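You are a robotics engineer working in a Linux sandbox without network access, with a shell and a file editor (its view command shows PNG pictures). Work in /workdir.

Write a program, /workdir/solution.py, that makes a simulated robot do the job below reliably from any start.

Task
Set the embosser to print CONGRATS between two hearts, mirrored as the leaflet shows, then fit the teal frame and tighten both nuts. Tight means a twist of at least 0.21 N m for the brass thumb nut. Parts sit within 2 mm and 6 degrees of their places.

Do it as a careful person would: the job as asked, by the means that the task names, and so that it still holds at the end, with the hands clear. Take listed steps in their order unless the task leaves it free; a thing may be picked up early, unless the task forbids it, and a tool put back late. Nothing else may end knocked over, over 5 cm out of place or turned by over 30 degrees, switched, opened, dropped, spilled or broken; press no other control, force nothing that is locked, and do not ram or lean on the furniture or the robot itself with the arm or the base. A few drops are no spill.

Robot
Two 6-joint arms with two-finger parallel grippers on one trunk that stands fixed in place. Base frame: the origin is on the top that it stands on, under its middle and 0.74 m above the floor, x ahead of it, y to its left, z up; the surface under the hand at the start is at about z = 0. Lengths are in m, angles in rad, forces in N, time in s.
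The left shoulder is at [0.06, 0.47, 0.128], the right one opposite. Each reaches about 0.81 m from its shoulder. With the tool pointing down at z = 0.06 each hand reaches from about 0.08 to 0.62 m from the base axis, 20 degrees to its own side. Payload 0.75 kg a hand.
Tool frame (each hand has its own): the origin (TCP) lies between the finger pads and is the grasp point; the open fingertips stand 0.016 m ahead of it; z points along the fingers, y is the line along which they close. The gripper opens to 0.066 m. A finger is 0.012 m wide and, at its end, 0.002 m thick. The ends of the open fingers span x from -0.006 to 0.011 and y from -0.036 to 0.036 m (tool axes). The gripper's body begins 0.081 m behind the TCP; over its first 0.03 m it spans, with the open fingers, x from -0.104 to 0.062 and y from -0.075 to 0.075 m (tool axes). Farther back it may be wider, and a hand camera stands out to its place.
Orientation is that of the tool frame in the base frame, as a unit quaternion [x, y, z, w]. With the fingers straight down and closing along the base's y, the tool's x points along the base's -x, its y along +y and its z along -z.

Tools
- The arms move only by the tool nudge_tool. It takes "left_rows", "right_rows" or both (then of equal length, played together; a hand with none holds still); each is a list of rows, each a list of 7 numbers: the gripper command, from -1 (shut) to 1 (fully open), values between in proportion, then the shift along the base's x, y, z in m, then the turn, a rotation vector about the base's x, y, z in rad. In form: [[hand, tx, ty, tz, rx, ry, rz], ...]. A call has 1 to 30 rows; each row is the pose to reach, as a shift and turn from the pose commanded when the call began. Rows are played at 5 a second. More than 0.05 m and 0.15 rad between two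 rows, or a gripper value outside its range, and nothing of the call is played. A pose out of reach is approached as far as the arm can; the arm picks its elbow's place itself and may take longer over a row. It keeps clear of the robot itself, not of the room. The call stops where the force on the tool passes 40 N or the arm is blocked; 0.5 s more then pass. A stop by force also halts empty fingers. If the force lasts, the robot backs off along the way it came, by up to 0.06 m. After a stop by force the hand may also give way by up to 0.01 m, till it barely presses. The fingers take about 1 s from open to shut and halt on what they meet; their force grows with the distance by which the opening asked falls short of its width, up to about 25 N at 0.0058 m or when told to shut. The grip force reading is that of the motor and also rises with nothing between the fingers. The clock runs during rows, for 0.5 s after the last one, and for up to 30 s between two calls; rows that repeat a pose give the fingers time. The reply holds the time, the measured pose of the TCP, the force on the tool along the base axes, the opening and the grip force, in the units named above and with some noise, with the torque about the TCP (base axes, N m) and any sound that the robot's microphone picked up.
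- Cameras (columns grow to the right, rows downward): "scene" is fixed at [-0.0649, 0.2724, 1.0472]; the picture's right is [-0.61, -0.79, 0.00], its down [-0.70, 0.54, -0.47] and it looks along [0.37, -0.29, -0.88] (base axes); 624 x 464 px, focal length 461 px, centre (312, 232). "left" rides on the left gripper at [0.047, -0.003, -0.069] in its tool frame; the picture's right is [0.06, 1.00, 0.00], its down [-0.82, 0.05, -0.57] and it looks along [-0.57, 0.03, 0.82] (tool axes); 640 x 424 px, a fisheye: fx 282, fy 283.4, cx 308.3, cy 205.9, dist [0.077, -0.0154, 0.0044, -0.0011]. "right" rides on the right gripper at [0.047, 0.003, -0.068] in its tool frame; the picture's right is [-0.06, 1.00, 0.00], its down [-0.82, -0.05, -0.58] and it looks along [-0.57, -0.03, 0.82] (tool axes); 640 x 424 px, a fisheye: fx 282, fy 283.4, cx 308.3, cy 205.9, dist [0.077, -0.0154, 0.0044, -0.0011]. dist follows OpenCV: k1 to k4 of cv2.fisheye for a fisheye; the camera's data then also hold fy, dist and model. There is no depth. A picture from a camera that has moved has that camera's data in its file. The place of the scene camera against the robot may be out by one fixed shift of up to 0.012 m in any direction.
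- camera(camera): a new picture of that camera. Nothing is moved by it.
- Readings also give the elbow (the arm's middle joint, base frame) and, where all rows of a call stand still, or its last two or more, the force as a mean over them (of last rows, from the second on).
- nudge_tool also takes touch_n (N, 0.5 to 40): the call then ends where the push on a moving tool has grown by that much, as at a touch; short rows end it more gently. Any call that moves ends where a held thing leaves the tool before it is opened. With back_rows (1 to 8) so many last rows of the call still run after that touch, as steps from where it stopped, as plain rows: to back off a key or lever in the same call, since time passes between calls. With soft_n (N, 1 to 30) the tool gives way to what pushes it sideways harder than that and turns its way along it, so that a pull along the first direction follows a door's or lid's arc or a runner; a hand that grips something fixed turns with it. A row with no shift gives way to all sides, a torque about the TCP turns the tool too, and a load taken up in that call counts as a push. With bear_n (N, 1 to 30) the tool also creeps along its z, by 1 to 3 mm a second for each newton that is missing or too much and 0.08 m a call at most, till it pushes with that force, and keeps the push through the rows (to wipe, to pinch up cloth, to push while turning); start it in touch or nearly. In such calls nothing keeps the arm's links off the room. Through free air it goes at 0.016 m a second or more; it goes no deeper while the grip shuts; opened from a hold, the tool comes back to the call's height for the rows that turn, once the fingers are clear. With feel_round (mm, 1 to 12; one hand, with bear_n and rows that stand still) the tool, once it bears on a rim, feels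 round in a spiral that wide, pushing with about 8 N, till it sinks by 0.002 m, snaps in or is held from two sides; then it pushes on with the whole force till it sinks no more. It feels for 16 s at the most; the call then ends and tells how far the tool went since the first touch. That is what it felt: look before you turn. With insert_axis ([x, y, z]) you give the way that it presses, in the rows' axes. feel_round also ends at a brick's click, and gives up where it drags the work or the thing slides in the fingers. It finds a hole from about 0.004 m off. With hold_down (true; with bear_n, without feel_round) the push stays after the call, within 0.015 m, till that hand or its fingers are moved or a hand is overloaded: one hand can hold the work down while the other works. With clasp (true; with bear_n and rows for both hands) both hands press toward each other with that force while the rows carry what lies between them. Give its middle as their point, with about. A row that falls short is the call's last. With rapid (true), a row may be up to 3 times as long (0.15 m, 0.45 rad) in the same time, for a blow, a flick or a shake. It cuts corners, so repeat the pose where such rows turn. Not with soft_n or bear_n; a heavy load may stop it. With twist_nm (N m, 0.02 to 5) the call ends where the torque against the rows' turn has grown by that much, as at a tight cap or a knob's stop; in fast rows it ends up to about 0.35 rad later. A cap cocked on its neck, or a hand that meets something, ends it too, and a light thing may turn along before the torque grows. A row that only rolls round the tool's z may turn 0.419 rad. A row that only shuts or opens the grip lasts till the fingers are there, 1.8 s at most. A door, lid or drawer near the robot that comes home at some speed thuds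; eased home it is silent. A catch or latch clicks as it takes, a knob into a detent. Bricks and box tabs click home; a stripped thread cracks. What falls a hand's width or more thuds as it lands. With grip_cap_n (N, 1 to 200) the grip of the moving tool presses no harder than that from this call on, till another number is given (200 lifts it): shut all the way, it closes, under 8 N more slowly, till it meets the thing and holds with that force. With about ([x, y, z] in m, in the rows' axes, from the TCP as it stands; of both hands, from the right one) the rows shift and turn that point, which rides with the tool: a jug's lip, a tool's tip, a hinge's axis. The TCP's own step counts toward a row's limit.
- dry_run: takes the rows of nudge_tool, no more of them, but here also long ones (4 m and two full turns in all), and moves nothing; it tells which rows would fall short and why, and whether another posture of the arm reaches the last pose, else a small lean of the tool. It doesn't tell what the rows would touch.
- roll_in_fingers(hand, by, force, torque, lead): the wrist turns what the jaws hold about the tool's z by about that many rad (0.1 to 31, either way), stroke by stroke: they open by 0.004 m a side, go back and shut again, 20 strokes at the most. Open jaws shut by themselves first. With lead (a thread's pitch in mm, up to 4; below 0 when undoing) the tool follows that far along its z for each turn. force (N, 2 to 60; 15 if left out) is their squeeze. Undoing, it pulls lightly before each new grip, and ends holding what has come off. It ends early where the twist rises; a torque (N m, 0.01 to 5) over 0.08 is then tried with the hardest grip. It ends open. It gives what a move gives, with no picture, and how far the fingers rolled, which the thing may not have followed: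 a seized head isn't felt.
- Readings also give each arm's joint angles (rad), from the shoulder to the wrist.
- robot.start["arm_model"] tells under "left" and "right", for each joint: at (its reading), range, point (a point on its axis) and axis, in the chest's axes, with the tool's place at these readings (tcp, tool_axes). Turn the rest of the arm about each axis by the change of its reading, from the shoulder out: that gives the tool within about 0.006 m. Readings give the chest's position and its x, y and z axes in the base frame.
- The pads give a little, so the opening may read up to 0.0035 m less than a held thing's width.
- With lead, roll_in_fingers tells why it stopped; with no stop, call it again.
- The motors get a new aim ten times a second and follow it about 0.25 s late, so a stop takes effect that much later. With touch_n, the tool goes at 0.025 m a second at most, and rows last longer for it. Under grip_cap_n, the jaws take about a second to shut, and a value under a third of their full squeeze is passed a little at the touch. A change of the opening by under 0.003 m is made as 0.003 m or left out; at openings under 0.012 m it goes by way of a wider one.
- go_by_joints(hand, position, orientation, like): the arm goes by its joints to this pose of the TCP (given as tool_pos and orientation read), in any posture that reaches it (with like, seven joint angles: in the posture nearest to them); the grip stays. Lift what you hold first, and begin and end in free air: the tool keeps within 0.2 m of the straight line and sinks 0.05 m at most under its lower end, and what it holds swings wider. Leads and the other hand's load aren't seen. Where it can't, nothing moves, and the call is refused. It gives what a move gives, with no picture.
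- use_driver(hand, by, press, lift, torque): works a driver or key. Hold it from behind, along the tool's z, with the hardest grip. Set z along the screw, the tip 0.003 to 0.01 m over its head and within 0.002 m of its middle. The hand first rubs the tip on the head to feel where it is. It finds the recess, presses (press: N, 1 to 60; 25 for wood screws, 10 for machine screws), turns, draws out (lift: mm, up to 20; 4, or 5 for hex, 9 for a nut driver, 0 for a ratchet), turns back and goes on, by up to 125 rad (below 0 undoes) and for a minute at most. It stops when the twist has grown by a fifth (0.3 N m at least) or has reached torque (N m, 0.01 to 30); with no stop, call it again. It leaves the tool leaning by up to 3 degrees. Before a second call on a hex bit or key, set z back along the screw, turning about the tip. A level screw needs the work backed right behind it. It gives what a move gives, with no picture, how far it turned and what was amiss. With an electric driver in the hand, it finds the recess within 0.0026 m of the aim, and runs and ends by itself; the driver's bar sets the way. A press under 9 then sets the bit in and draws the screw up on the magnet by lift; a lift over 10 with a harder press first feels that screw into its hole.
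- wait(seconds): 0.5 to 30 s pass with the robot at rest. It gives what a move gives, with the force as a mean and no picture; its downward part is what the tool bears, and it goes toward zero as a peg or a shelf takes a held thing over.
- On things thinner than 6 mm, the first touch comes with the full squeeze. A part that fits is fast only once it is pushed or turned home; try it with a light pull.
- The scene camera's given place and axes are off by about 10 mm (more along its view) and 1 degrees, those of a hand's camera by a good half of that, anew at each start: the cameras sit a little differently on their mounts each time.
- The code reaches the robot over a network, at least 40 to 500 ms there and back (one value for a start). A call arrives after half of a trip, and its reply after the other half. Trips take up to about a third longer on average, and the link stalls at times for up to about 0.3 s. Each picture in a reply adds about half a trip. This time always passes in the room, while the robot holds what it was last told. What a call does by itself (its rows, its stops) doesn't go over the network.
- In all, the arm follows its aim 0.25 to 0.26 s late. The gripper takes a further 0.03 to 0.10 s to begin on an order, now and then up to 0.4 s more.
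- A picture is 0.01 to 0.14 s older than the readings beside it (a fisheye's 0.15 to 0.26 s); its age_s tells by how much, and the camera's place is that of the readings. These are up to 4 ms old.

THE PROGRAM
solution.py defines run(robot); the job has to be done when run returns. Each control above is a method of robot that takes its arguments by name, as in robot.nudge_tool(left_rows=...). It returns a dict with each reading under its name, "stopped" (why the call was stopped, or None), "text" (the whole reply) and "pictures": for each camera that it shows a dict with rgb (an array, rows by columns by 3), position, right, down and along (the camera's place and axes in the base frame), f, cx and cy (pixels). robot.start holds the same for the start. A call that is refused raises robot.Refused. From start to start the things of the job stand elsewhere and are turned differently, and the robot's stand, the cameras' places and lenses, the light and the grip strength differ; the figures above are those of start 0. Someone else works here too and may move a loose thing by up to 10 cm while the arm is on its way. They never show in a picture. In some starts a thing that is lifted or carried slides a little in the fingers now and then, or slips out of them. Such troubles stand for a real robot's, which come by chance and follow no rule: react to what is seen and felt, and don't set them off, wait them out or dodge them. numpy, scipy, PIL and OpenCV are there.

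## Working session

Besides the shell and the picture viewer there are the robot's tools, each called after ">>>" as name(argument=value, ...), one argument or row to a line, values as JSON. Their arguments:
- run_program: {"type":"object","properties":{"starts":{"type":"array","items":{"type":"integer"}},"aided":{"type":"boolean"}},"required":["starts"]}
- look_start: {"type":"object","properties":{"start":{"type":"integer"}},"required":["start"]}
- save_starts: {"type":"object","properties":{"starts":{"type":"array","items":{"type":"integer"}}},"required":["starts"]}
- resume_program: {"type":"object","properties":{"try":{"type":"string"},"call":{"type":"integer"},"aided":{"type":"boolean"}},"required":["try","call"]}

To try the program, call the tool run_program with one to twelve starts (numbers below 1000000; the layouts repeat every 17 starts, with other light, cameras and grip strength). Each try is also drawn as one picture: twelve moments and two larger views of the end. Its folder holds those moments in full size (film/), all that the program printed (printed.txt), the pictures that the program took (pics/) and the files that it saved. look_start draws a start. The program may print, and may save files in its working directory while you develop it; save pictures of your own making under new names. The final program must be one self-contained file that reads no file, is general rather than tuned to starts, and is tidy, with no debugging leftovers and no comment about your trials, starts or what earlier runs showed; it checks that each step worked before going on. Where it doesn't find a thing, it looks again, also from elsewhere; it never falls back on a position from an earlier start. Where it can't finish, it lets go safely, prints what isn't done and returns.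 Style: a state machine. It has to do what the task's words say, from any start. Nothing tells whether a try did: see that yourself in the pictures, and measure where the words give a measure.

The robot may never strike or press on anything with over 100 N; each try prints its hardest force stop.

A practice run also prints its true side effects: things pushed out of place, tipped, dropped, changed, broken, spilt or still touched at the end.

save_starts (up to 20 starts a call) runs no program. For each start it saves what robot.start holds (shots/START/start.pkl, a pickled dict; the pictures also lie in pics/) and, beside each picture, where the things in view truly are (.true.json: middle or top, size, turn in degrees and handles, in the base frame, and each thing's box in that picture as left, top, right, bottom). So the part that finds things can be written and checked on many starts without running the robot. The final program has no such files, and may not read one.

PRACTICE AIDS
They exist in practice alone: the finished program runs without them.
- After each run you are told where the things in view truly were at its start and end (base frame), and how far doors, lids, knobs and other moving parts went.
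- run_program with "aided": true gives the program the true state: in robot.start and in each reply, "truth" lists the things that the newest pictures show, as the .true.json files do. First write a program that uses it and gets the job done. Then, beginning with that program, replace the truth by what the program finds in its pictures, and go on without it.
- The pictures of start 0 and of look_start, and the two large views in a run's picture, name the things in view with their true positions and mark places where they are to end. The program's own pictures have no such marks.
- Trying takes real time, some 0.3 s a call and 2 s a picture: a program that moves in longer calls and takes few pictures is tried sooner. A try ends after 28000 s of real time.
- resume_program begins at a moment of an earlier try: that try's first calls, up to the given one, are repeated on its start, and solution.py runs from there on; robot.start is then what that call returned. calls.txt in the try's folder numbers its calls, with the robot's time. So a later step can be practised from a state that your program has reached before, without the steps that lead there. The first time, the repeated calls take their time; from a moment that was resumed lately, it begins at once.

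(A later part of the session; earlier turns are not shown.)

>>> resume_program(
  try="014_start0",
  call=457,
  aided=true,
)

```text
start 0: the program ran to its end; ended at 1431 s after 239 calls; force stops 0; side effects: none; picture: runs/016_start0/film.png
truly, at the start (base frame, m): embosser rail middle [0.312, -0.127, 0.021], turned -89.0 degrees; heart tile middle [0.224, -0.059, 0.013], turned 88.0 degrees; letter c tile middle [0.252, 0.169, 0.013], turned -141.0 degrees; letter o tile middle [0.213, -0.189, 0.013], turned -85.0 degrees; letter n tile middle [0.226, 0.067, 0.013], turned 113.0 degrees; letter g tile middle [0.25, 0.225, 0.013], turned -159.0 degrees; letter r tile middle [0.17, -0.336, 0.013], turned -38.0 degrees; letter a tile middle [0.094, -0.205, 0.013], turned -20.0 degrees; letter t tile middle [0.166, -0.389, 0.013], turned -26.0 degrees; letter s tile middle [0.145, -0.136, 0.013], turned -135.0 degrees; heart tile middle [0.103, 0.011, 0.013], turned -133.0 degrees; clamp frame middle [0.4, -0.142, 0.005], turned -88.0 degrees; brass thumb nut middle [0.292, 0.106, 0.009], turned -1.0 degrees; brass thumb nut middle [0.277, -0.343, 0.009], turned -9.0 degrees; paper crimper leaflet middle [0.539, 0.475, 0.133], turned -90.0 degrees; hand wheel middle [0.403, 0.475, 0.014], turned 90.0 degrees
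truly, at the end (base frame, m): embosser rail middle [0.323, -0.123, 0.021], turned -86.0 degrees; heart tile middle [0.329, -0.217, 0.027], turned -86.0 degrees; letter c tile middle [0.328, -0.196, 0.027], turned -86.0 degrees; letter o tile middle [0.326, -0.175, 0.027], turned -86.0 degrees; letter n tile middle [0.325, -0.154, 0.027], turned 94.0 degrees; letter g tile middle [0.323, -0.133, 0.027], turned -86.0 degrees; letter r tile middle [0.322, -0.113, 0.027], turned -86.0 degrees; letter a tile middle [0.32, -0.092, 0.027], turned -86.0 degrees; letter t tile middle [0.319, -0.071, 0.027], turned -86.0 degrees; letter s tile middle [0.317, -0.05, 0.027], turned 94.0 degrees; heart tile middle [0.315, -0.029, 0.027], turned -86.0 degrees; clamp frame middle [0.323, -0.122, 0.025], turned 94.0 degrees; brass thumb nut middle [0.333, -0.265, 0.039], turned -62.0 degrees; brass thumb nut middle [0.277, -0.343, 0.009], turned -9.0 degrees; letter p tile middle [0.343, -0.35, 0.013], turned -97.0 degrees; letter e tile middle [0.188, -0.265, 0.013], turned -86.0 degrees
0 0 0.05 ['2(0.26 -0.4 21.7)', '1(0.41 1.2 21.5)', '0(0.45 -0.2 21.3)', '0(0.43 -0.0 21.4)'] undo ['0(-0.33 0.2 21.4)'] [ 315.7 -132.7    0.3]
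0 3.5 0.05 ['-13(0.28 -0.4 17.3)', '-32(0.33 0.1 17.3)', '-32(0.46 0.8 17.5)', '-32(0.41 0.7 17.5)'] undo ['-32(-0.17 0.5 20.8)'] [ 316.4 -132.5    0.3]
3 3.5 0.05 ['-32(0.32 2.5 17.6)', '-32(0.34 4.3 17.7)', '-32(0.46 3.6 17.5)', '-32(0.32 3.7 17.6)'] undo ['-32(-0.2 0.7 20.6)'] [ 315.1 -132.7    0.2]
-2.5 3.5 0.05 ['-35(0.21 -1.4 17.5)', '-36(0.23 -2.6 17.6)', '-40(0.31 -1.7 17.2)', '-48(0.41 -3.2 17.4)'] undo ['-47(-0.33 1.0 20.6)'] [ 318.3 -130.9    0.3]
0 -4 0.05 ['-48(0.33 0.0 24.3)', '-48(0.46 0.6 25.0)', '-48(0.34 1.5 24.3)', '-48(0.48 0.4 25.1)'] undo ['-47(-0.28 1.5 21.6)'] [ 320.8 -130.3    0.3]
0 3.5 0.2 ['-48(0.39 0.4 17.5)', '-51(0.5 -0.8 17.1)', '-52(0.39 -0.5 17.1)', '-52(0.21 0.6 17.8)'] undo ['-52(-0.43 0.5 20.7)'] [ 324.9 -128.2    0.3]
0 3.5 0.02 ['-57(0.3 -0.3 17.1)', '-65(0.32 0.2 17.2)', '-65(0.4 0.6 17.4)', '-65(0.44 -0.6 17.4)'] undo ['-65(-0.16 -0.0 20.0)'] [ 325.1 -128.1    0.3]
errors [array([-0.2,  0. , -0.3, -2.2,  1.3, -2.8]), array([-1. ,  2.5, -4.4,  0.2,  4.3, -0.4])] clock 1431.2
```

```bash
cd /workdir; ls; ls src dev runs; wc -l src/*.py; cat dev/build.sh
```

```text
dev
pics
runs
shots
solution.py
src
start0
dev:
M12.pkl
a.png
b.png
build.sh
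c.png
crop.py
exp_base.py
finger.pkl
finger0.py
finger1.py
finger2.py
fitgeo.py
fric.py
fric2.py
fric3.py
fric4.py
geo.pkl
geo.py
geo2.pkl
geo2.py
kin0.py
leaf1.py
letters.pkl
lib.py
load_views.py
maps.py
mont.py
n1.py
n2.py
n3.py
n4.py
n5.py
n6.py
n7.py
nuts.pkl
offline0.py
ov0.png
ov1.png
ov1.py
ov2.png
overview.py
quant.py
rec.py
rp.py
showlog.py
t1.py
t10.py
t11.py
t2.py
t3.py
t4.py
t5.py
t6.py
t7.py
t8.py
t9.py
t_fric.py
t_survey.py
tile1.py
tiles.pkl
w1.py
wall.py
x1.py
x2.py
x3.py
x4.py

runs:
002_start1
003_start0
004_start0
004_start12
004_start4
005_start0
005_start14
005_start2
006_start2
006_start5
007_start2
008_start0
008_start2
009_start0
010_start0
010_start2
010_start5
011_start0
012_start0
013_start0
014_start0
015_start0
016_start0

src:
a_math.py
b_edges.py
c_parts.py
d_belief.py
e_arm.py
f_scene.py
g_plan.py
h_steps.py
i_job.py
z_run.py
   92 src/a_math.py
  217 src/b_edges.py
  175 src/c_parts.py
   87 src/d_belief.py
  271 src/e_arm.py
  349 src/f_scene.py
  113 src/g_plan.py
  151 src/h_steps.py
  393 src/i_job.py
    4 src/z_run.py
 1852 total
#!/bin/bash
# usage: dev/build.sh [extra files appended]
cd /workdir; cat src/*.py "$@" > solution.py; python3 -m py_compile solution.py; rm -rf __pycache__; wc -l solution.py
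```

```bash
cd /workdir; cat src/i_job.py
```

```text
# ---------------------------------------------------------------- the job

State = enum.Enum("State", "FIND_RAIL SURVEY CHOOSE SEARCH APPROACH GRASP RELAY CARRY SEAT RELEASE "
                           "RUN_DOWN TIGHTEN CHECK RECOVER FINISH DONE")

OVERVIEWS = [(0.39, -0.17, 0.36), (0.33, -0.15, 0.3), (0.33, -0.3, 0.33), (0.3, -0.05, 0.33), (0.42, -0.22, 0.3)]
LOOKOUTS = {"right": [(0.3, -0.15), (0.18, -0.08), (0.07, -0.2), (0.2, -0.33), (0.3, -0.52), (0.38, -0.4),
                      (0.52, -0.48)],
            "left": [(0.36, -0.05), (0.48, 0.1), (0.35, 0.15), (0.22, 0.1), (0.1, 0.12)]}


class Job:
    """The state machine: each state is a method that gives the next state."""

    def __init__(self, robot):
        self.robot, self.scene = robot, Scene(robot)
        self.right, self.left = self.scene.arms
        self.steps = list_steps()
        self.state = State.FIND_RAIL
        self.step = self.part = self.grip = self.home = None
        self.arm = self.right
        self.parked = set()
        self.surveyed = False
        self.lookouts, self.search_round = [], 0
        self.last_seen = None
        self.shunned = []                   # poses of the tool at which a grip has failed
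        self.mishaps = 0
        self.trouble = None

    def run(self):
        while self.state is not State.DONE:
            try:
                self.state = getattr(self, self.state.name.lower())()
            except (Interrupted, self.robot.Refused) as reason:
                print(f"{self.state.name}: {reason}")
                self.state = State.DONE if self.state is State.FINISH else State.RECOVER

    def give_up(self, trouble):
        self.trouble = trouble
        return State.FINISH

    # -- moving about

    def room(self, arm=None):
        return Room(self.scene, arm or self.arm)

    def holding(self):
        return self.part is not None and self.part.carrier is self.arm

    def travel(self, arm, q):
        if q is None:
            raise Interrupted(f"the {arm.side} arm cannot reach")
        self.parked.discard(arm)
        arm.follow(self.room(arm).route(q, arm.opening))

    def rise(self, arm, height=HOVER):
        arm.follow([list(np.linspace(arm.q, self.room(arm).lifted(arm.q, height), 4)[1:])], 0.06, touching=True)

    def park(self, arm):
        if arm not in self.parked:
            self.travel(arm, arm.solve(flat(0.3, arm.shoulder[1], 0, 0.27) @ DOWN))
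            self.parked.add(arm)

    def take_turn(self, arm):
        """Gives the table to one arm."""
        self.park(self.left if arm is self.right else self.right)
        self.arm = arm

    def look_from_afar(self, arm, target, distance, yaws=(0,)):
        q = self.room(arm).vantage(np.array([*target[:2], 0]), distance, yaws)
        if q is None:
            return None
        self.travel(arm, q)
        view = self.scene.observe(arm)
        if self.scene.rail and not self.scene.leaflet:
            self.scene.find_leaflet(view)
        return view

    # -- finding things

    def find_rail(self):
        """Finds the rail, the frame and the leaflet: at first, and again if one of them has been moved."""
        scene, found = self.scene, set()
        if not self.holding():
            self.take_turn(self.right)
        for x, y, distance in OVERVIEWS:
            view = self.look_from_afar(self.arm, (x, y), distance)
            if view is None:
                continue
            if scene.frame and scene.frame.carrier or scene.frame in view.seen or scene.find_frame(view):
                found.add("frame")
            if scene.rail in view.seen or "frame" in found and scene.find_rail(view):
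                found.add("rail")
            if len(found) == 2 and not scene.leaflet:
                scene.find_leaflet(view)
            if len(found) == 2 and scene.leaflet:
                return State.CHOOSE if self.surveyed else State.SURVEY
        return self.give_up("the rail, the frame or the leaflet was not found")

    def survey(self):
        for arm in self.scene.arms:
            self.take_turn(arm)
            for target in LOOKOUTS[arm.side]:
                view = self.look_from_afar(arm, target, 0.27)
                if view:
                    self.scene.track(view, self.scene.leaflet)
                    self.scene.find_clutter(view)
        self.surveyed = True
        return State.CHOOSE

    def search(self):
        """Looks for the step's part from one more place: near where it was last seen, then farther, then closer up."""
        if not self.lookouts:
            self.search_round += 1
            if self.search_round > 3:
                return self.give_up(f"the part for {self.step.name} was not found")
            jitter = (self.search_round - 1) * 0.05 * np.array([(-1) ** self.search_round, 1])
            self.lookouts = [target + jitter for side in LOOKOUTS.values() for target in side]
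            if self.last_seen is not None:
                self.lookouts += [self.last_seen[:2] + 0.07 * np.array(way) for way in
                                  ((0, 0), (1, 0), (-1, 0), (0, 1), (0, -1))]
                self.lookouts.sort(key=lambda target: np.linalg.norm(target - self.last_seen[:2]))
        target = self.lookouts.pop(0)
        self.take_turn(self.left if target[1] > 0.03 else self.right)
        yaws = np.roll([0, -1.2, 1.2], 1 - self.search_round)
        self.look_from_afar(self.arm, target, 0.22 if self.search_round == 1 else 0.18, yaws)
        return State.CHOOSE

    # -- fetching

    def choose(self):
        scene = self.scene
        if self.holding():
            return State.CARRY if self.grip.direct else State.RELAY
        step = next((step for step in self.steps if not step.done), None)
        if step is None:
            return State.CHECK
        if step is not self.step:
            self.step, self.last_seen, self.shunned = step, None, []
        if step.tries > 12:
            return self.give_up(f"{step.name} could not be fitted")
        parts = [scene.frame] if step.kind == "frame" else [part for part in scene.loose() if part.kind == step.kind]
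        if not parts:
            return State.SEARCH
        self.lookouts, self.search_round = [], 0
        home = apply(scene.rail.pose(), step.homes[0][:3, 3])
        plans = [(plan_grip(scene, step, part.pose(), [part], shun=self.shunned), part) for part in parts]
        plans = [(grip.cost + 3 * np.linalg.norm(part.position() - home), grip, part) for grip, part in plans if grip]
        if not plans:
            return self.give_up(f"the part for {step.name} cannot be gripped where it is")
        _, self.grip, self.part = min(plans, key=lambda plan: plan[0])
        return State.APPROACH

    def approach(self):
        """Hovers over the part, and makes sure that it is still there."""
        grip, part = self.grip, self.part
        self.take_turn(grip.arm)
        self.step.tries += 0.5
        self.last_seen = part.position()
        grip.arm.set_opening(grip.opening)
        self.travel(grip.arm, self.room().lifted(grip.q, HOVER))
        view = self.scene.observe(grip.arm)
        if part not in view.seen:
            if part is self.scene.frame:
                return State.FIND_RAIL
            self.scene.forget(part)
            return State.CHOOSE
        if part.kind != self.step.kind:
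            return State.CHOOSE
        q = grip.arm.solve(part.pose() @ grip.hold, grip.q, roll_slack=0.13)
        if q is None or np.abs(q - grip.q).max() > 0.15 or np.linalg.norm(part.position() - self.last_seen) > 0.015 or \
                Room(self.scene, grip.arm, [part]).clearance([grip.arm.tool_at(q)], grip.opening) < 0:
            return State.CHOOSE
        grip.q = q
        return State.GRASP

    def grasp(self):
        arm, part, step = self.arm, self.part, self.step
        step.tries += 0.5
        goal = arm.tool_at(self.grip.q)
        self.shunned.append(goal)
        arm.follow([list(np.linspace(arm.q, self.room().lifted(self.grip.q, 0.02), 3)[1:]), [self.grip.q]], 0.05)
        if np.linalg.norm(gap(arm.pose(), goal)[:3]) > 1.2 * MM:
            arm.settle(goal, 1.2 * MM)
        arm.set_opening(0)
        if abs(arm.opening - JAWS.get(step.kind, TILE_JAWS).width + 1.5 * MM) > 3.5 * MM:
            arm.set_opening(self.grip.opening)
            self.rise(arm)
            return State.CHOOSE
        self.shunned.pop()
        # the pads centre the part between them and square it up
        local = inv(arm.pose()) @ part.pose()
        square = inv(self.grip.hold)
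        pitch = rotvec(local[:3, :3] @ square[:3, :3].T)[1]
        local = pose(rot(Y_AXIS * pitch) @ square[:3, :3], local[:3, 3] * (1, 0, 1))
        sides = adjoint(inv(pose(local[:3, :3])))
        part.put(arm.pose() @ local, sides @ spread(*mm(1, 0.4, 1), 0.008, 0.015, 0.008) @ sides.T, arm)
        self.rise(arm)
        return State.CHOOSE

    def relay(self):
        """Sets the part down where it can be gripped in the way that fitting it needs."""
        arm, part = self.arm, self.part
        spot = plan_relay(self.scene, self.step, arm, part)
        if spot is None:
            return self.give_up(f"there is no free place to set down the part for {self.step.name}")
        q = arm.solve(spot @ inv(part.local))
        self.travel(arm, self.room().lifted(q, HOVER))
        self.scene.observe(arm)
        if self.room().distances(apply(spot, [5 * MM * UP]))[0] < 0.025:
            self.step.tries += 0.5
            return State.RELAY
        self.set_down(spot)
        return State.CHOOSE

    def set_down(self, spot):
        arm, part = self.arm, self.part
        arm.glide(shift(z=5 * MM) @ spot @ inv(part.local))
        arm.glide(shift(z=-1 * MM) @ spot @ inv(part.local), 0.02, touching=True)
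        T = part.pose()
        arm.set_opening(JAWS.get(self.step.kind, TILE_JAWS).openings[1])
        part.put(flat(*T[:2, 3], yaw_of(T)), on_table(2 * MM, 0.05))
        self.rise(arm)

    # -- fitting

    def place(self, height):
        """The pose of the part at some height over its home."""
        return self.scene.rail.pose() @ shift(z=height) @ self.home

    def height(self):
        """How high the part's highest key point is over its home."""
        points = np.c_[self.step.key_points, np.zeros(len(self.step.key_points))]
        return apply(inv(self.place(0)) @ self.part.pose(), points)[:, 2].max()

    def carry(self):
        arm, part, step, scene = self.arm, self.part, self.step, self.scene
        finish = best_home(scene, step, arm, inv(part.local))
        if finish is None:
            self.grip.direct = False
            return State.RELAY
        self.home = finish[1]
        q = arm.solve(self.place(step.mouth) @ inv(part.local))
        self.travel(arm, q if q is None else self.room().lifted(q, 0.03))
        view = scene.observe(arm)
        if not any(scene.rail in (thing, thing.carrier) for thing in view.seen):
            step.tries += 1
            return State.FIND_RAIL
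        return State.SEAT

    def line_up(self, offset):
        """Trims the wrist until the shoulder alone would take the part into the mouth."""
        arm, step = self.arm, self.step
        for slack in np.linspace(1, 1.5, 12) * step.slack:
            goal = self.place(step.mouth) @ shift(*offset)
            if step.kind == "nut":
                goal[:3, :3] = self.part.pose()[:3, :3]
            turns, (x, y, _, yaw) = arm.fine_step(self.part.pose(), goal)
            points = step.key_points @ goal[:2, :2].T
            misses = ((x, y) + yaw * points[:, ::-1] * (-1, 1)) @ goal[:2, :2]
            if np.abs(misses).max() < slack:
                return True
            if np.abs(turns[arm.WRIST]).max() > 0.03:
                return False
            arm.turn_joints(turns, arm.WRIST)
        return False

    def sink_to(self, height):
        """Moves the part up or down by the shoulder alone, which keeps it in line."""
        arm = self.arm
        lever = (adjoint(shift(*-self.part.position())) @ arm.chain(arm.q)[1])[2, 1]
        arm.turn_joints(np.eye(6)[1] * (height - self.height()) / lever, arm.SHOULDER)

    def seat(self):
        arm, part, step, scene = self.arm, self.part, self.step, self.scene
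        step.tries += 0.5
        for attempt in range(10):
            arm.glide(self.place(step.mouth + 4 * MM) @ inv(part.local), 0.04)
            scene.observe(arm)
            offset = 0.25 * MM * max(attempt - 1, 0) ** 0.7 * np.array([math.cos(2.4 * attempt), math.sin(2.4 * attempt)])
            if self.height() < step.mouth + 1 * MM or not self.line_up(offset):
                continue
            for beyond in (1.3 * MM, 2.8 * MM):
                self.sink_to(step.mouth - step.catch - beyond)
                if step.kind in ("frame", "nut"):
                    scene.observe(arm)
                if self.height() < step.mouth - step.catch:
                    return State.RELEASE
            scene.rail.doubt(on_table(0.5 * MM, 0.004))
            self.sink_to(step.mouth + 4 * MM)
        self.grip.direct = False
        self.rise(arm)
        return State.RELAY

    def release(self):
        """Lowers the engaged part all the way, lets go, and looks whether it is home."""
        arm, part, step, scene = self.arm, self.part, self.step, self.scene
        if self.height() > step.rest + 8 * MM:
            arm.glide(self.place(step.rest + 1 * MM) @ inv(part.local), 0.015, touching=True)
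        self.sink_to(step.rest)
        arm.set_opening(JAWS.get(step.kind, TILE_JAWS).openings[1])
        scene.rail.doubt(on_table(0.5 * MM, 0.004))
        part.put(self.place(step.rest), spread(*mm(0.6, 0.6, 0.3), 0.005, 0.005, 0.03), scene.rail)
        self.rise(arm)
        view = scene.observe(arm)
        if part is not scene.frame:
            scene.track(view, part, anyhow(2 * MM, 0.08))
        if part in view.seen and step.kind == "nut":
            step.part = part
            return State.RUN_DOWN
        if part in view.seen and self.height() < 1.5 * MM:
            step.part, step.done = part, True
            if part is scene.frame:
                scene.pin_frame(self.home)
        else:
            scene.forget(part)
        return State.CHOOSE

    # -- tightening

    def see_nut(self):
        """Measures the nut on its stud, and the rail, which a stroke may have nudged."""
        self.scene.rail.doubt(on_table(0.5 * MM, 0.003))
        self.part.doubt(spread(0, 0, 0.7 * MM, 0, 0, 0))
        return self.part in self.scene.observe(self.arm).seen

    def centre_on_nut(self):
        arm = self.arm
        for _ in range(3):
            goal = on_nut(self.part.pose(), yaw_of(arm.pose() @ DOWN))
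            miss = np.abs(gap(arm.pose(), goal))
            if np.all(miss[:5] < [1.2 * MM, 1.2 * MM, 2.5 * MM, 0.035, 0.035]):
                break
            arm.glide(goal)

    def run_down(self):
        """Spins the nut down its stud, stroke by stroke, until it meets the frame."""
        arm, part, step = self.arm, self.part, self.step
        step.tries += 1
        plan = plan_strokes(self.scene, arm, part)
        if plan is None:
            return self.give_up(f"there is no room to turn {step.name}")
        start, span = plan
        arm.set_opening(TURNING_OPENING)
        self.travel(arm, self.room().lifted(start, 0.025))
        self.see_nut()
        for _ in range(math.ceil(1.5 * step.rest / THREAD_PITCH * 2 * math.pi / span)):
            self.centre_on_nut()
            arm.set_opening(0, squeeze=10)
            try:
                arm.roll(span, 0.4 if self.height() > 2 * MM else 0.11, span / (2 * math.pi) * THREAD_PITCH, twist_nm=0.1)
            except Interrupted as stop:
                say(stop, arm.q[5], arm.twist, arm.robot.last["text"][:300])
                seated = True
            else:
                seated = False
            arm.set_opening(TURNING_OPENING)
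            arm.roll((start - arm.q) @ arm.roll_way, 0.42)
            self.see_nut()
            if seated and self.height() < 1.5 * MM:
                return State.TIGHTEN
        return State.CHOOSE

    def tighten(self):
        return State.CHOOSE

    def check(self):
        return State.FINISH

    # -- when things go wrong

    def recover(self):
        """After a stop: notes whether the part is still in the fingers, and gets the hand into free air."""
        arm, part = self.arm, self.part
        self.mishaps += 1
        if self.mishaps > 25:
            return self.give_up("too many moves were stopped")
        if self.holding() and arm.opening < JAWS.get(part.kind, TILE_JAWS).width - 6 * MM:
            self.last_seen = part.position()
            self.scene.forget(part)
        if arm.pose()[2, 3] < 0.09:
            self.rise(arm)
        return State.CHOOSE if self.surveyed else State.FIND_RAIL

    def finish(self):
        for step in self.steps:
            if not step.done:
                print(f"not done: {step.name}")
        if self.trouble:
            print(self.trouble)
        return State.DONE
```

```bash
cd /workdir; cat src/e_arm.py; cat dev/x4.py; cat dev/rec.py
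```

```text
# ---------------------------------------------------------------- the arms

DOWN = pose(np.diag([-1.0, 1.0, -1.0]))     # the tool pointing down, its camera towards the robot
FULL_OPENING = 66 * MM


class Interrupted(Exception):
    """A move was stopped or fell far short."""


class Drive:
    """How an arm's joints trail their aims: by a sag under gravity, and by a play against the way they go.

    It is learnt from move to move, together with the offset between the true aim and the one reckoned here.
    """

    SAG = np.diag([0, 0.065, 0.029, 0.02, 0.03, 0]) + np.diag([0, -0.037, 0, 0, 0], 1)
    PLAY = np.array([4.6, 10.5, 7.6, 2.2, 1.7, 5.5]) * 1e-3
    SCATTER = np.array([1.2, 2.0, 1.5, 2.0, 2.2, 2.5]) * 1e-3
    WANDER = 0.75 * MM

    def __init__(self):
        self.bias, self.play = np.zeros(6), self.PLAY.copy()
        self.cov = spread(*mm(3, 3, 3), 0.008, 0.008, 0.008, *self.SCATTER, *self.PLAY / 6)

    def lead(self, J, way=0):
        return self.SAG @ J[2] + self.bias + way * self.play

    def doubt_aim(self, sigma):
        self.cov[:6], self.cov[:, :6] = 0, 0
        self.cov[:6, :6] = anyhow(sigma, 3 * sigma)

    def learn(self, T, J, lag, way, travel):
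        """Takes the lag after a free move; gives the change that the reckoned aim needs."""
        self.cov[6:12, 6:12] += spread(*self.SCATTER / 3) * min(0.02 + travel, 1)
        offset = np.linalg.solve(J, np.block([[np.eye(3), np.zeros((3, 3))], [np.zeros((3, 3)), T[:3, :3]]]))
        moved = way != 0
        H = np.hstack([offset, np.eye(6), np.diag(way)])[moved]
        noise = spread(*self.SCATTER[moved]) + self.WANDER ** 2 * H[:, :3] @ H[:, :3].T
        gain = self.cov @ H.T @ np.linalg.inv(H @ self.cov @ H.T + noise)
        change = gain @ (lag - self.lead(J, way))[moved]
        self.cov -= gain @ H @ self.cov
        self.bias += change[6:12]
        self.play += change[12:]
        return -offset @ change[:6]


class Arm:
    """One arm. Its true joint angles are the read ones plus an error that the cameras measure."""

    JOINTS = [0, 1, 3, 4, 5, 6]
    SHOULDER, WRIST = [1], [3, 4, 5]
    WOBBLE = np.array([0.7, 0.9, 1.2, 2.0, 2.0, 2.0]) * 1e-3
    STRAIGHT_ELBOW = 0.5

    def __init__(self, robot, side, belief):
        self.robot, self.side, self.belief = robot, side, belief
        start, model = robot.start, robot.start["arm_model"][side]
        chest = pose(orthonormal(start["chest axes"]), start["chest position"])
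        self.home = np.array(model["at"])[self.JOINTS]
        self.limits = np.array(model["range"])[self.JOINTS].T
        self.points = apply(chest, np.array(model["point"])[self.JOINTS])
        self.axes = unit(np.array(model["axis"])[self.JOINTS] @ chest[:3, :3].T)
        self.home_pose = chest @ pose(orthonormal(model["tool_axes"]), model["tcp"])
        self.shoulder = self.points[1]
        self.roll_way = np.eye(6)[5] * np.sign(self.axes[5] @ self.home_pose[:3, 2])

        self.error = np.zeros(12)           # a lasting part, and a part that changes with the posture
        belief.enrol(self, spread(*np.array([1.2, 1.2, 1.5, 3, 3, 4]) * DEG, *self.WOBBLE))
        picture = start["pictures"][side]
        self.lens = Lens(picture)
        given = pose(orthonormal([picture["right"], picture["down"], picture["along"]]), picture["position"])
        self.camera = Thing(belief, "camera", None, inv(self.home_pose) @ given,
                            spread(*mm(4, 4, 7), 0.01, 0.01, 0.01), self)

        self.q = self.home.copy()
        self.opening, self.grip, self.twist = start[f"{side}_opening"], 1.0, 0.0
        self.drive, self.trim = Drive(), np.zeros(6)
        self.aim = self.q + self.drive.lead(self.jacobian(self.q)[1])

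    # -- kinematics

    def chain(self, q):
        """The tool's pose, and the twist that each joint gives it."""
        R, p, twists = np.eye(3), np.zeros(3), np.zeros((2, 6, 3))
        for i, (axis, point, turn) in enumerate(zip(self.axes, self.points, q - self.home)):
            twists[0, i], twists[1, i] = R @ point + p, R @ axis
            R = R @ rot(axis * turn)
            p = twists[0, i] - R @ point
        return pose(R, p) @ self.home_pose, np.vstack([np.cross(twists[0], twists[1]).T, twists[1].T])

    def tool_at(self, q):
        return self.chain(q + self.error[:6] + self.error[6:])[0]

    def pose(self):
        return self.tool_at(self.q)

    def sensitivity(self):
        S = np.zeros((6, len(self.belief.cov)))
        S[:, self.slot] = np.tile(self.chain(self.q + self.error[:6] + self.error[6:])[1], 2)
        return S

    def correct(self, step):
        self.error += step

    def jacobian(self, q):
        T, twists = self.chain(q)
        return T, adjoint(shift(*-T[:3, 3])) @ twists

    def _miss(self, q, T):
        now, J = self.jacobian(q)
        return gap(now, T), J

    def solve(self, T, near=None, roll_slack=0.0):
        """Joint readings that put the true tool at T, or None. The last joint may stop short by roll_slack."""
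        error = self.error[:6] + self.error[6:]
        if near is None:
            way = T[:3, 3] - self.shoulder
            q = np.array([math.atan2(way[1], way[0]) * self.axes[0, 2], 0.2, 1.4, 0, 1.5, 0])
            q[5] = rotvec(self.chain(q)[0][:3, :3].T @ T[:3, :3])[2] * self.roll_way[5]
        else:
            q = near + error
        for _ in range(20):
            miss, J = self._miss(q, T)
            if np.abs(miss).max() < 1e-5:
                break
            step = np.linalg.solve(J.T @ J + 1e-6 * np.eye(6), J.T @ miss)
            q = q + step / max(1.0, np.abs(step).max() / 0.4)
        else:
            return None
        q = q - error
        if near is None:
            q[5] = wrap(q[5])
        allowed = q.clip(self.limits[0] + 0.06, self.limits[1] - 0.06)
        if q[2] < self.STRAIGHT_ELBOW or np.any(np.abs(q - allowed) > [0, 0, 0, 0, 0, roll_slack]):
            return None
        return allowed

    def fine_step(self, now, goal):
        """The turns of shoulder and wrist that take a held pose to the goal's place and heading,
        and the shift and turn that the wrist contributes."""
        J = (adjoint(shift(*-now[:3, 3])) @ self.sensitivity()[:, self.slot])[[0, 1, 2, 5], :6]
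        step = np.zeros(6)
        step[self.SHOULDER + self.WRIST] = np.linalg.solve(J[:, self.SHOULDER + self.WRIST], gap(now, goal)[[0, 1, 2, 5]])
        return step, J[:, self.WRIST] @ step[self.WRIST]

    # -- readings

    def read(self, reply):
        """Takes the joint angles that agree best with the read ones and with the read pose of the tool."""
        side = self.side
        q = np.array(reply[f"{side}_joint angles"])[self.JOINTS]
        miss, J = self._miss(q, pose(Rotation.from_quat(reply[f"{side}_orientation"]).as_matrix(),
                                     reply[f"{side}_tool_pos"]))
        weighted = J.T / np.square([0.1 * MM, 0.0008]).repeat(3)
        q = q + np.linalg.solve(weighted @ J + np.eye(6) / 0.0007 ** 2, weighted @ miss)
        travel = np.abs(q - self.q) @ [1, 1, 1, 1, 1, 0.3]
        keep = math.exp(-travel / 0.5 - min(travel, 0.02))
        self.error[6:] *= keep
        self.belief.fade(slice(self.slot.start + 6, self.slot.stop), keep, (1 - keep ** 2) * spread(*self.WOBBLE))
        self.q, self.opening = q, reply[f"{side}_opening"]
        self.twist = reply[f"{side}_torque"][2]
        return reply

    def snap(self):
        return self.robot.camera(camera=self.side)["pictures"][self.side]["rgb"]

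    # -- moves

    def lose_aim(self):
        """After a stop, or a move of the robot's own, the aim is only known to be near the joints."""
        self.aim = self.q.copy()
        self.drive.doubt_aim(4 * MM)

    def _play(self, aims, **options):
        base, rows = self.chain(self.aim)[0], []
        for aim in aims:
            rows.append([self.grip, *gap(base, self.chain(aim)[0]).tolist()])
        reply = self.read(self.robot.nudge_tool(**{f"{self.side}_rows": rows}, **options))
        self.aim = aims[-1].copy()
        if reply["stopped"] or np.abs(self.aim - self.q).max() > 0.15:
            self.lose_aim()
            raise Interrupted(reply["stopped"] or f"the {self.side} arm fell short")
        return reply

    def _drive(self, aims):
        steps = []
        for a, b in zip([self.aim] + aims, aims):
            step = gap(self.chain(a)[0], self.chain(b)[0])
            count = math.ceil(max(np.linalg.norm(step[:3]) / 0.045, np.linalg.norm(step[3:]) / 0.135, 1))
            steps += list(np.linspace(a, b, count + 1)[1:])
        steps += steps[-1:]
        for first in range(0, len(steps), 30):
            self._play(steps[first:first + 30])

    def _paced(self, knots, speed):
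        """Joint angles along the knots, one for each row, easing in and out."""
        steps = [gap(self.chain(a)[0], self.chain(b)[0]) for a, b in zip(knots, knots[1:])]
        along = np.cumsum([0] + [max(np.linalg.norm(step[:3]) / (0.2 * speed), np.linalg.norm(step[3:]) / 0.11, 1e-6)
                                 for step in steps])
        count = math.ceil(along[-1] + min(4.0, 2 * along[-1]))
        pace = np.minimum(np.minimum(np.arange(1, count + 1) / 3, (np.arange(count, 0, -1) / 4) ** 1.5), 1)
        return np.stack([np.interp(np.cumsum(pace) / pace.sum() * along[-1], along, joint)
                         for joint in np.transpose(knots)], 1)

    def follow(self, legs, speed=0.12, touching=False):
        """Goes through the legs, each a list of joint angles that leads on from the one before."""
        before, start, place, way, aims = self.q, self.q, self.q, np.zeros(6), []
        self.trim = np.zeros(6)
        for leg in legs:
            for q in self._paced([start, *leg], speed):
                driven = np.abs(q - place) > 0.0015
                way, place = np.where(driven, np.sign(q - place), way), np.where(driven, q, place)
                aims.append((q + self.drive.lead(self.jacobian(q)[1], way)).clip(*self.limits))
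            start = leg[-1]
        if aims:
            self._drive(aims)
        if aims and not touching:
            travel = np.abs(self.q - before)
            self.aim += self.drive.learn(*self.jacobian(self.q), self.aim - self.q, way * (travel > 0.004), travel.sum())

    def turn_joints(self, step, joints):
        """Turns only the given joints. The others are aimed at the middle of their play, where they stay put.
        A joint leaps as it breaks loose, so a short turn takes a run-up."""
        way = np.zeros(6)
        way[joints] = np.sign(step[joints]) * (np.abs(step[joints]) > 0.0016)
        step, before = step * (way != 0), self.q
        start = self.q + self.drive.lead(self.jacobian(self.q)[1], way) + self.trim
        goal = start + step
        short = (way != 0) & (np.abs(step) < 0.006) & np.isin(range(6), self.WRIST)
        start = np.where(short, goal - way * (0.01 + 2 * self.drive.play), start)
        self._drive([start] * (1 + short.any()) + [start + share * (goal - start) for share in (0.4, 0.75, 1)])
        if joints is self.WRIST:
            self.trim[joints] += np.clip((step - self.q + before) / 2, -0.003, 0.003)[joints]

    def straight(self, q_from, T, roll_slack=0.2):
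        """A leg on which the tool goes straight to T, or None."""
        start = self.tool_at(q_from)
        step = gap(start, T)
        count = math.ceil(max(np.linalg.norm(step[:3]) / 0.015, np.linalg.norm(step[3:]) / 0.2, 1))
        leg = [q_from]
        for share in np.arange(1, count + 1) / count:
            leg.append(self.solve(pose(rot(step[3:] * share) @ start[:3, :3], start[:3, 3] + step[:3] * share),
                                  leg[-1], roll_slack))
            if leg[-1] is None:
                return None
        return leg[1:]

    def glide(self, T, speed=0.05, touching=False):
        leg = self.straight(self.q, T)
        if leg is None:
            raise Interrupted(f"the {self.side} arm cannot reach")
        self.follow([leg], speed, touching)

    def settle(self, T, within, tries=3):
        for _ in range(tries):
            self.glide(T)
            if np.linalg.norm(gap(self.pose(), T)[:3]) < within:
                break

    def set_opening(self, opening, squeeze=200):
        self.grip = float(np.clip(2 * opening / FULL_OPENING - 1, -1, 1))
        self._play([self.aim] * 2, grip_cap_n=squeeze)

    def roll(self, turn, pace, sink=0.0, **options):
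        """Rolls the last joint, clockwise from behind, by so much a row; the shoulder lets the tool sink meanwhile."""
        step = turn * self.roll_way - sink / self.jacobian(self.q)[1][2, 1] * np.eye(6)[1]
        shares = np.linspace(0, 1, min(math.ceil(abs(turn) / pace), 28) + 1)[1:]
        self._play([self.aim + share * step for share in (*shares, 1, 1)], rapid=pace > 0.14, **options)
RESUME=("/workdir/runs/014_start0", 457)
def tr(job):
    t=[x for x in job.robot.now if 'nut' in x['name'] and x['centre'][2]>.02]+[x for x in job.robot.now if 'rail' in x['name']]
    return t[0]['yaw']-t[1]['yaw']-89
def experiment(job):
    arm,part,scene=job.arm,job.part,job.scene; start=arm.q.copy()
    def stroke(turn,pace,dx,dz,**o):
        goal=on_nut(part.pose(),yaw_of(arm.pose()@DOWN))@shift(-dx*MM,0,dz*MM)
        if np.abs(gap(arm.pose(),goal)[:3]).max()>.8*MM: arm.settle(goal,.9*MM)
        at=(inv(arm.pose())@part.pose())[:3,3]*1e3
        arm.set_opening(0); q0=arm.q[5]
        try: arm.roll(turn,pace,**o); st=''
        except Interrupted as e: st=str(e)[30:50]
        t=arm.twist
        arm.set_opening(TURNING_OPENING); arm.roll((start-arm.q)@arm.roll_way,.42); job.see_nut()
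        return f"{tr(job):.0f}({t}{st} {at[0]:.1f} {at[2]:.1f})"
    for dx,dz,pace in ((0,0,.05),(0,3.5,.05),(3,3.5,.05),(-2.5,3.5,.05),(0,-4,.05),(0,3.5,.2),(0,3.5,.02)):
        print(dx,dz,pace,[stroke(.55,pace,dx,dz) for k in range(4)],'undo',[stroke(-.5,.1,0,0)],job.scene.rail.position()*1e3)
    job.rise(arm)

# ---- development harness
import pickle, time, traceback, sys, os, io
np.set_printoptions(precision=1, suppress=True, linewidth=200)
class Recorder:
    def __init__(s, robot):
        s._r = robot; s.start = robot.start; s.Refused = robot.Refused; s.log = [("start", {}, robot.start)]; s.clock = 0; s.n = 0; s.now = robot.start.get("truth", [])
    def __getattr__(s, name):
        f = getattr(s._r, name)
        def call(**k):
            r = f(**k); s.clock = r.get("clock", s.clock); s.n += 1; s.last = r
            c = dict(r); c["pictures"] = {n: {**p, "rgb": cv2.imencode(".png", p["rgb"])[1]} for n, p in r.get("pictures", {}).items()}
            s.log.append((name, k, c))
            if r.get("truth"): s.now = r["truth"]
            return r
        return call
    def save(s): pickle.dump(s.log, open("log.pkl", "wb"))
class _P(pickle.Pickler):
    def persistent_id(s, o):
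        if isinstance(o, Recorder): return ("robot",)
        if isinstance(o, enum.Enum): return ("state", o.name)
        if isinstance(o, type) and globals().get(o.__name__) is o: return ("class", o.__name__)
        if id(o) in s.shared: return ("shared", s.shared[id(o)])
class _U(pickle.Unpickler):
    def persistent_load(s, p):
        return s.robot if p[0] == "robot" else State[p[1]] if p[0] == "state" else s.shared[p[1]] if p[0] == "shared" else globals()[p[1]]
def _shared(job): return [job.scene.glyphs, job.scene.templates, job.right.lens, job.left.lens] + [g.outline for g in job.scene.glyphs.values()]
def _dump(o, name, shared=()):
    p = _P(open(name, "wb")); p.shared = {id(x): i for i, x in enumerate(shared)}; p.dump(o)
def _load(name, robot, shared=()):
    u = _U(open(name, "rb")); u.robot = robot; u.shared = shared; return u.load()
def load_job(folder, n, robot): return _load(f"{folder}/ck/{n:04d}.pkl", robot, _load(f"{folder}/ck/shared.pkl", robot))
LOG = None
def say(*a): print(*a, file=LOG, flush=True)
def instrument(robot):
    obs = Scene.observe
    def observe(s, arm):
        v = obs(s, arm)
        _dump(JOB, f"ck/p{robot.n:04d}.pkl", _shared(JOB)) if os.environ.get("CKPICS") else None
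        say(f"   pic {robot.n}", arm.side, " ".join(f"{t.kind}:{f.count}/{len(f.error)}" + ("" if t in v.seen else "!") for t, f in v.attempts.items() if f), "parts", "".join(p.kind[0] if p not in v.seen else "[" + p.kind[0] + "]" for p in s.loose()),
            *(["held", pose_to_step(inv(JOB.grip.hold @ JOB.part.local) ) * 1e3] if JOB.holding() else []))
        return v
    Scene.observe = observe
    tj = Arm.turn_joints
    def turn_joints(s, step, joints):
        q = s.q; tj(s, step, joints)
        say(f"   turn {robot.n}", (step * 1e3)[joints], "got", (s.q - q) * 1e3, *(["at", pose_to_step(inv(JOB.place(0)) @ JOB.part.pose()) * 1e3] if JOB.holding() else []))
    Arm.turn_joints = turn_joints
    for st in State:
        name = st.name.lower()
        if not hasattr(Job, name): continue
        def wrapped(s, f=getattr(Job, name), name=name):
            _dump(s, f"ck/{robot.n:04d}.pkl", _shared(s)) if not os.path.exists(f"ck/{robot.n:04d}.pkl") else None
            t = time.process_time(); say(f"{robot.n} t={robot.clock:.0f} {name}", s.step.name if s.step else "", s.arm.side)
            r = f(s)
            if name == "choose" and r is State.APPROACH: say("   grip", s.grip.arm.side, s.part.position() * 1e3, "direct", s.grip.direct, "cost %.1f" % s.grip.cost, "open", s.grip.opening, "q", [round(float(x), 2) for x in s.grip.q], "cpu %.1f" % (time.process_time() - t))
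            if name == "grasp": say("   opening", s.arm.opening)
            if name == "release": say("   done", s.step.done, pose_to_step(inv(s.place(0)) @ s.part.pose()) * 1e3)
            return r
        setattr(Job, name, wrapped)
def run(robot):
    global JOB, LOG
    robot = Recorder(robot); os.makedirs("ck", exist_ok=True); LOG = open("trace.txt", "w")
    try:
        if RESUME: JOB = load_job(*RESUME, robot); robot.n = RESUME[1]
        else: JOB = Job(robot)
        _dump(_shared(JOB), "ck/shared.pkl"); instrument(robot)
        (globals().get("experiment") or Job.run)(JOB)
        print("errors", [a.error[:6] / DEG for a in JOB.scene.arms], "clock", robot.clock)
    except Exception: traceback.print_exc(file=sys.stdout)
    finally: robot.save()
RESUME = None
```

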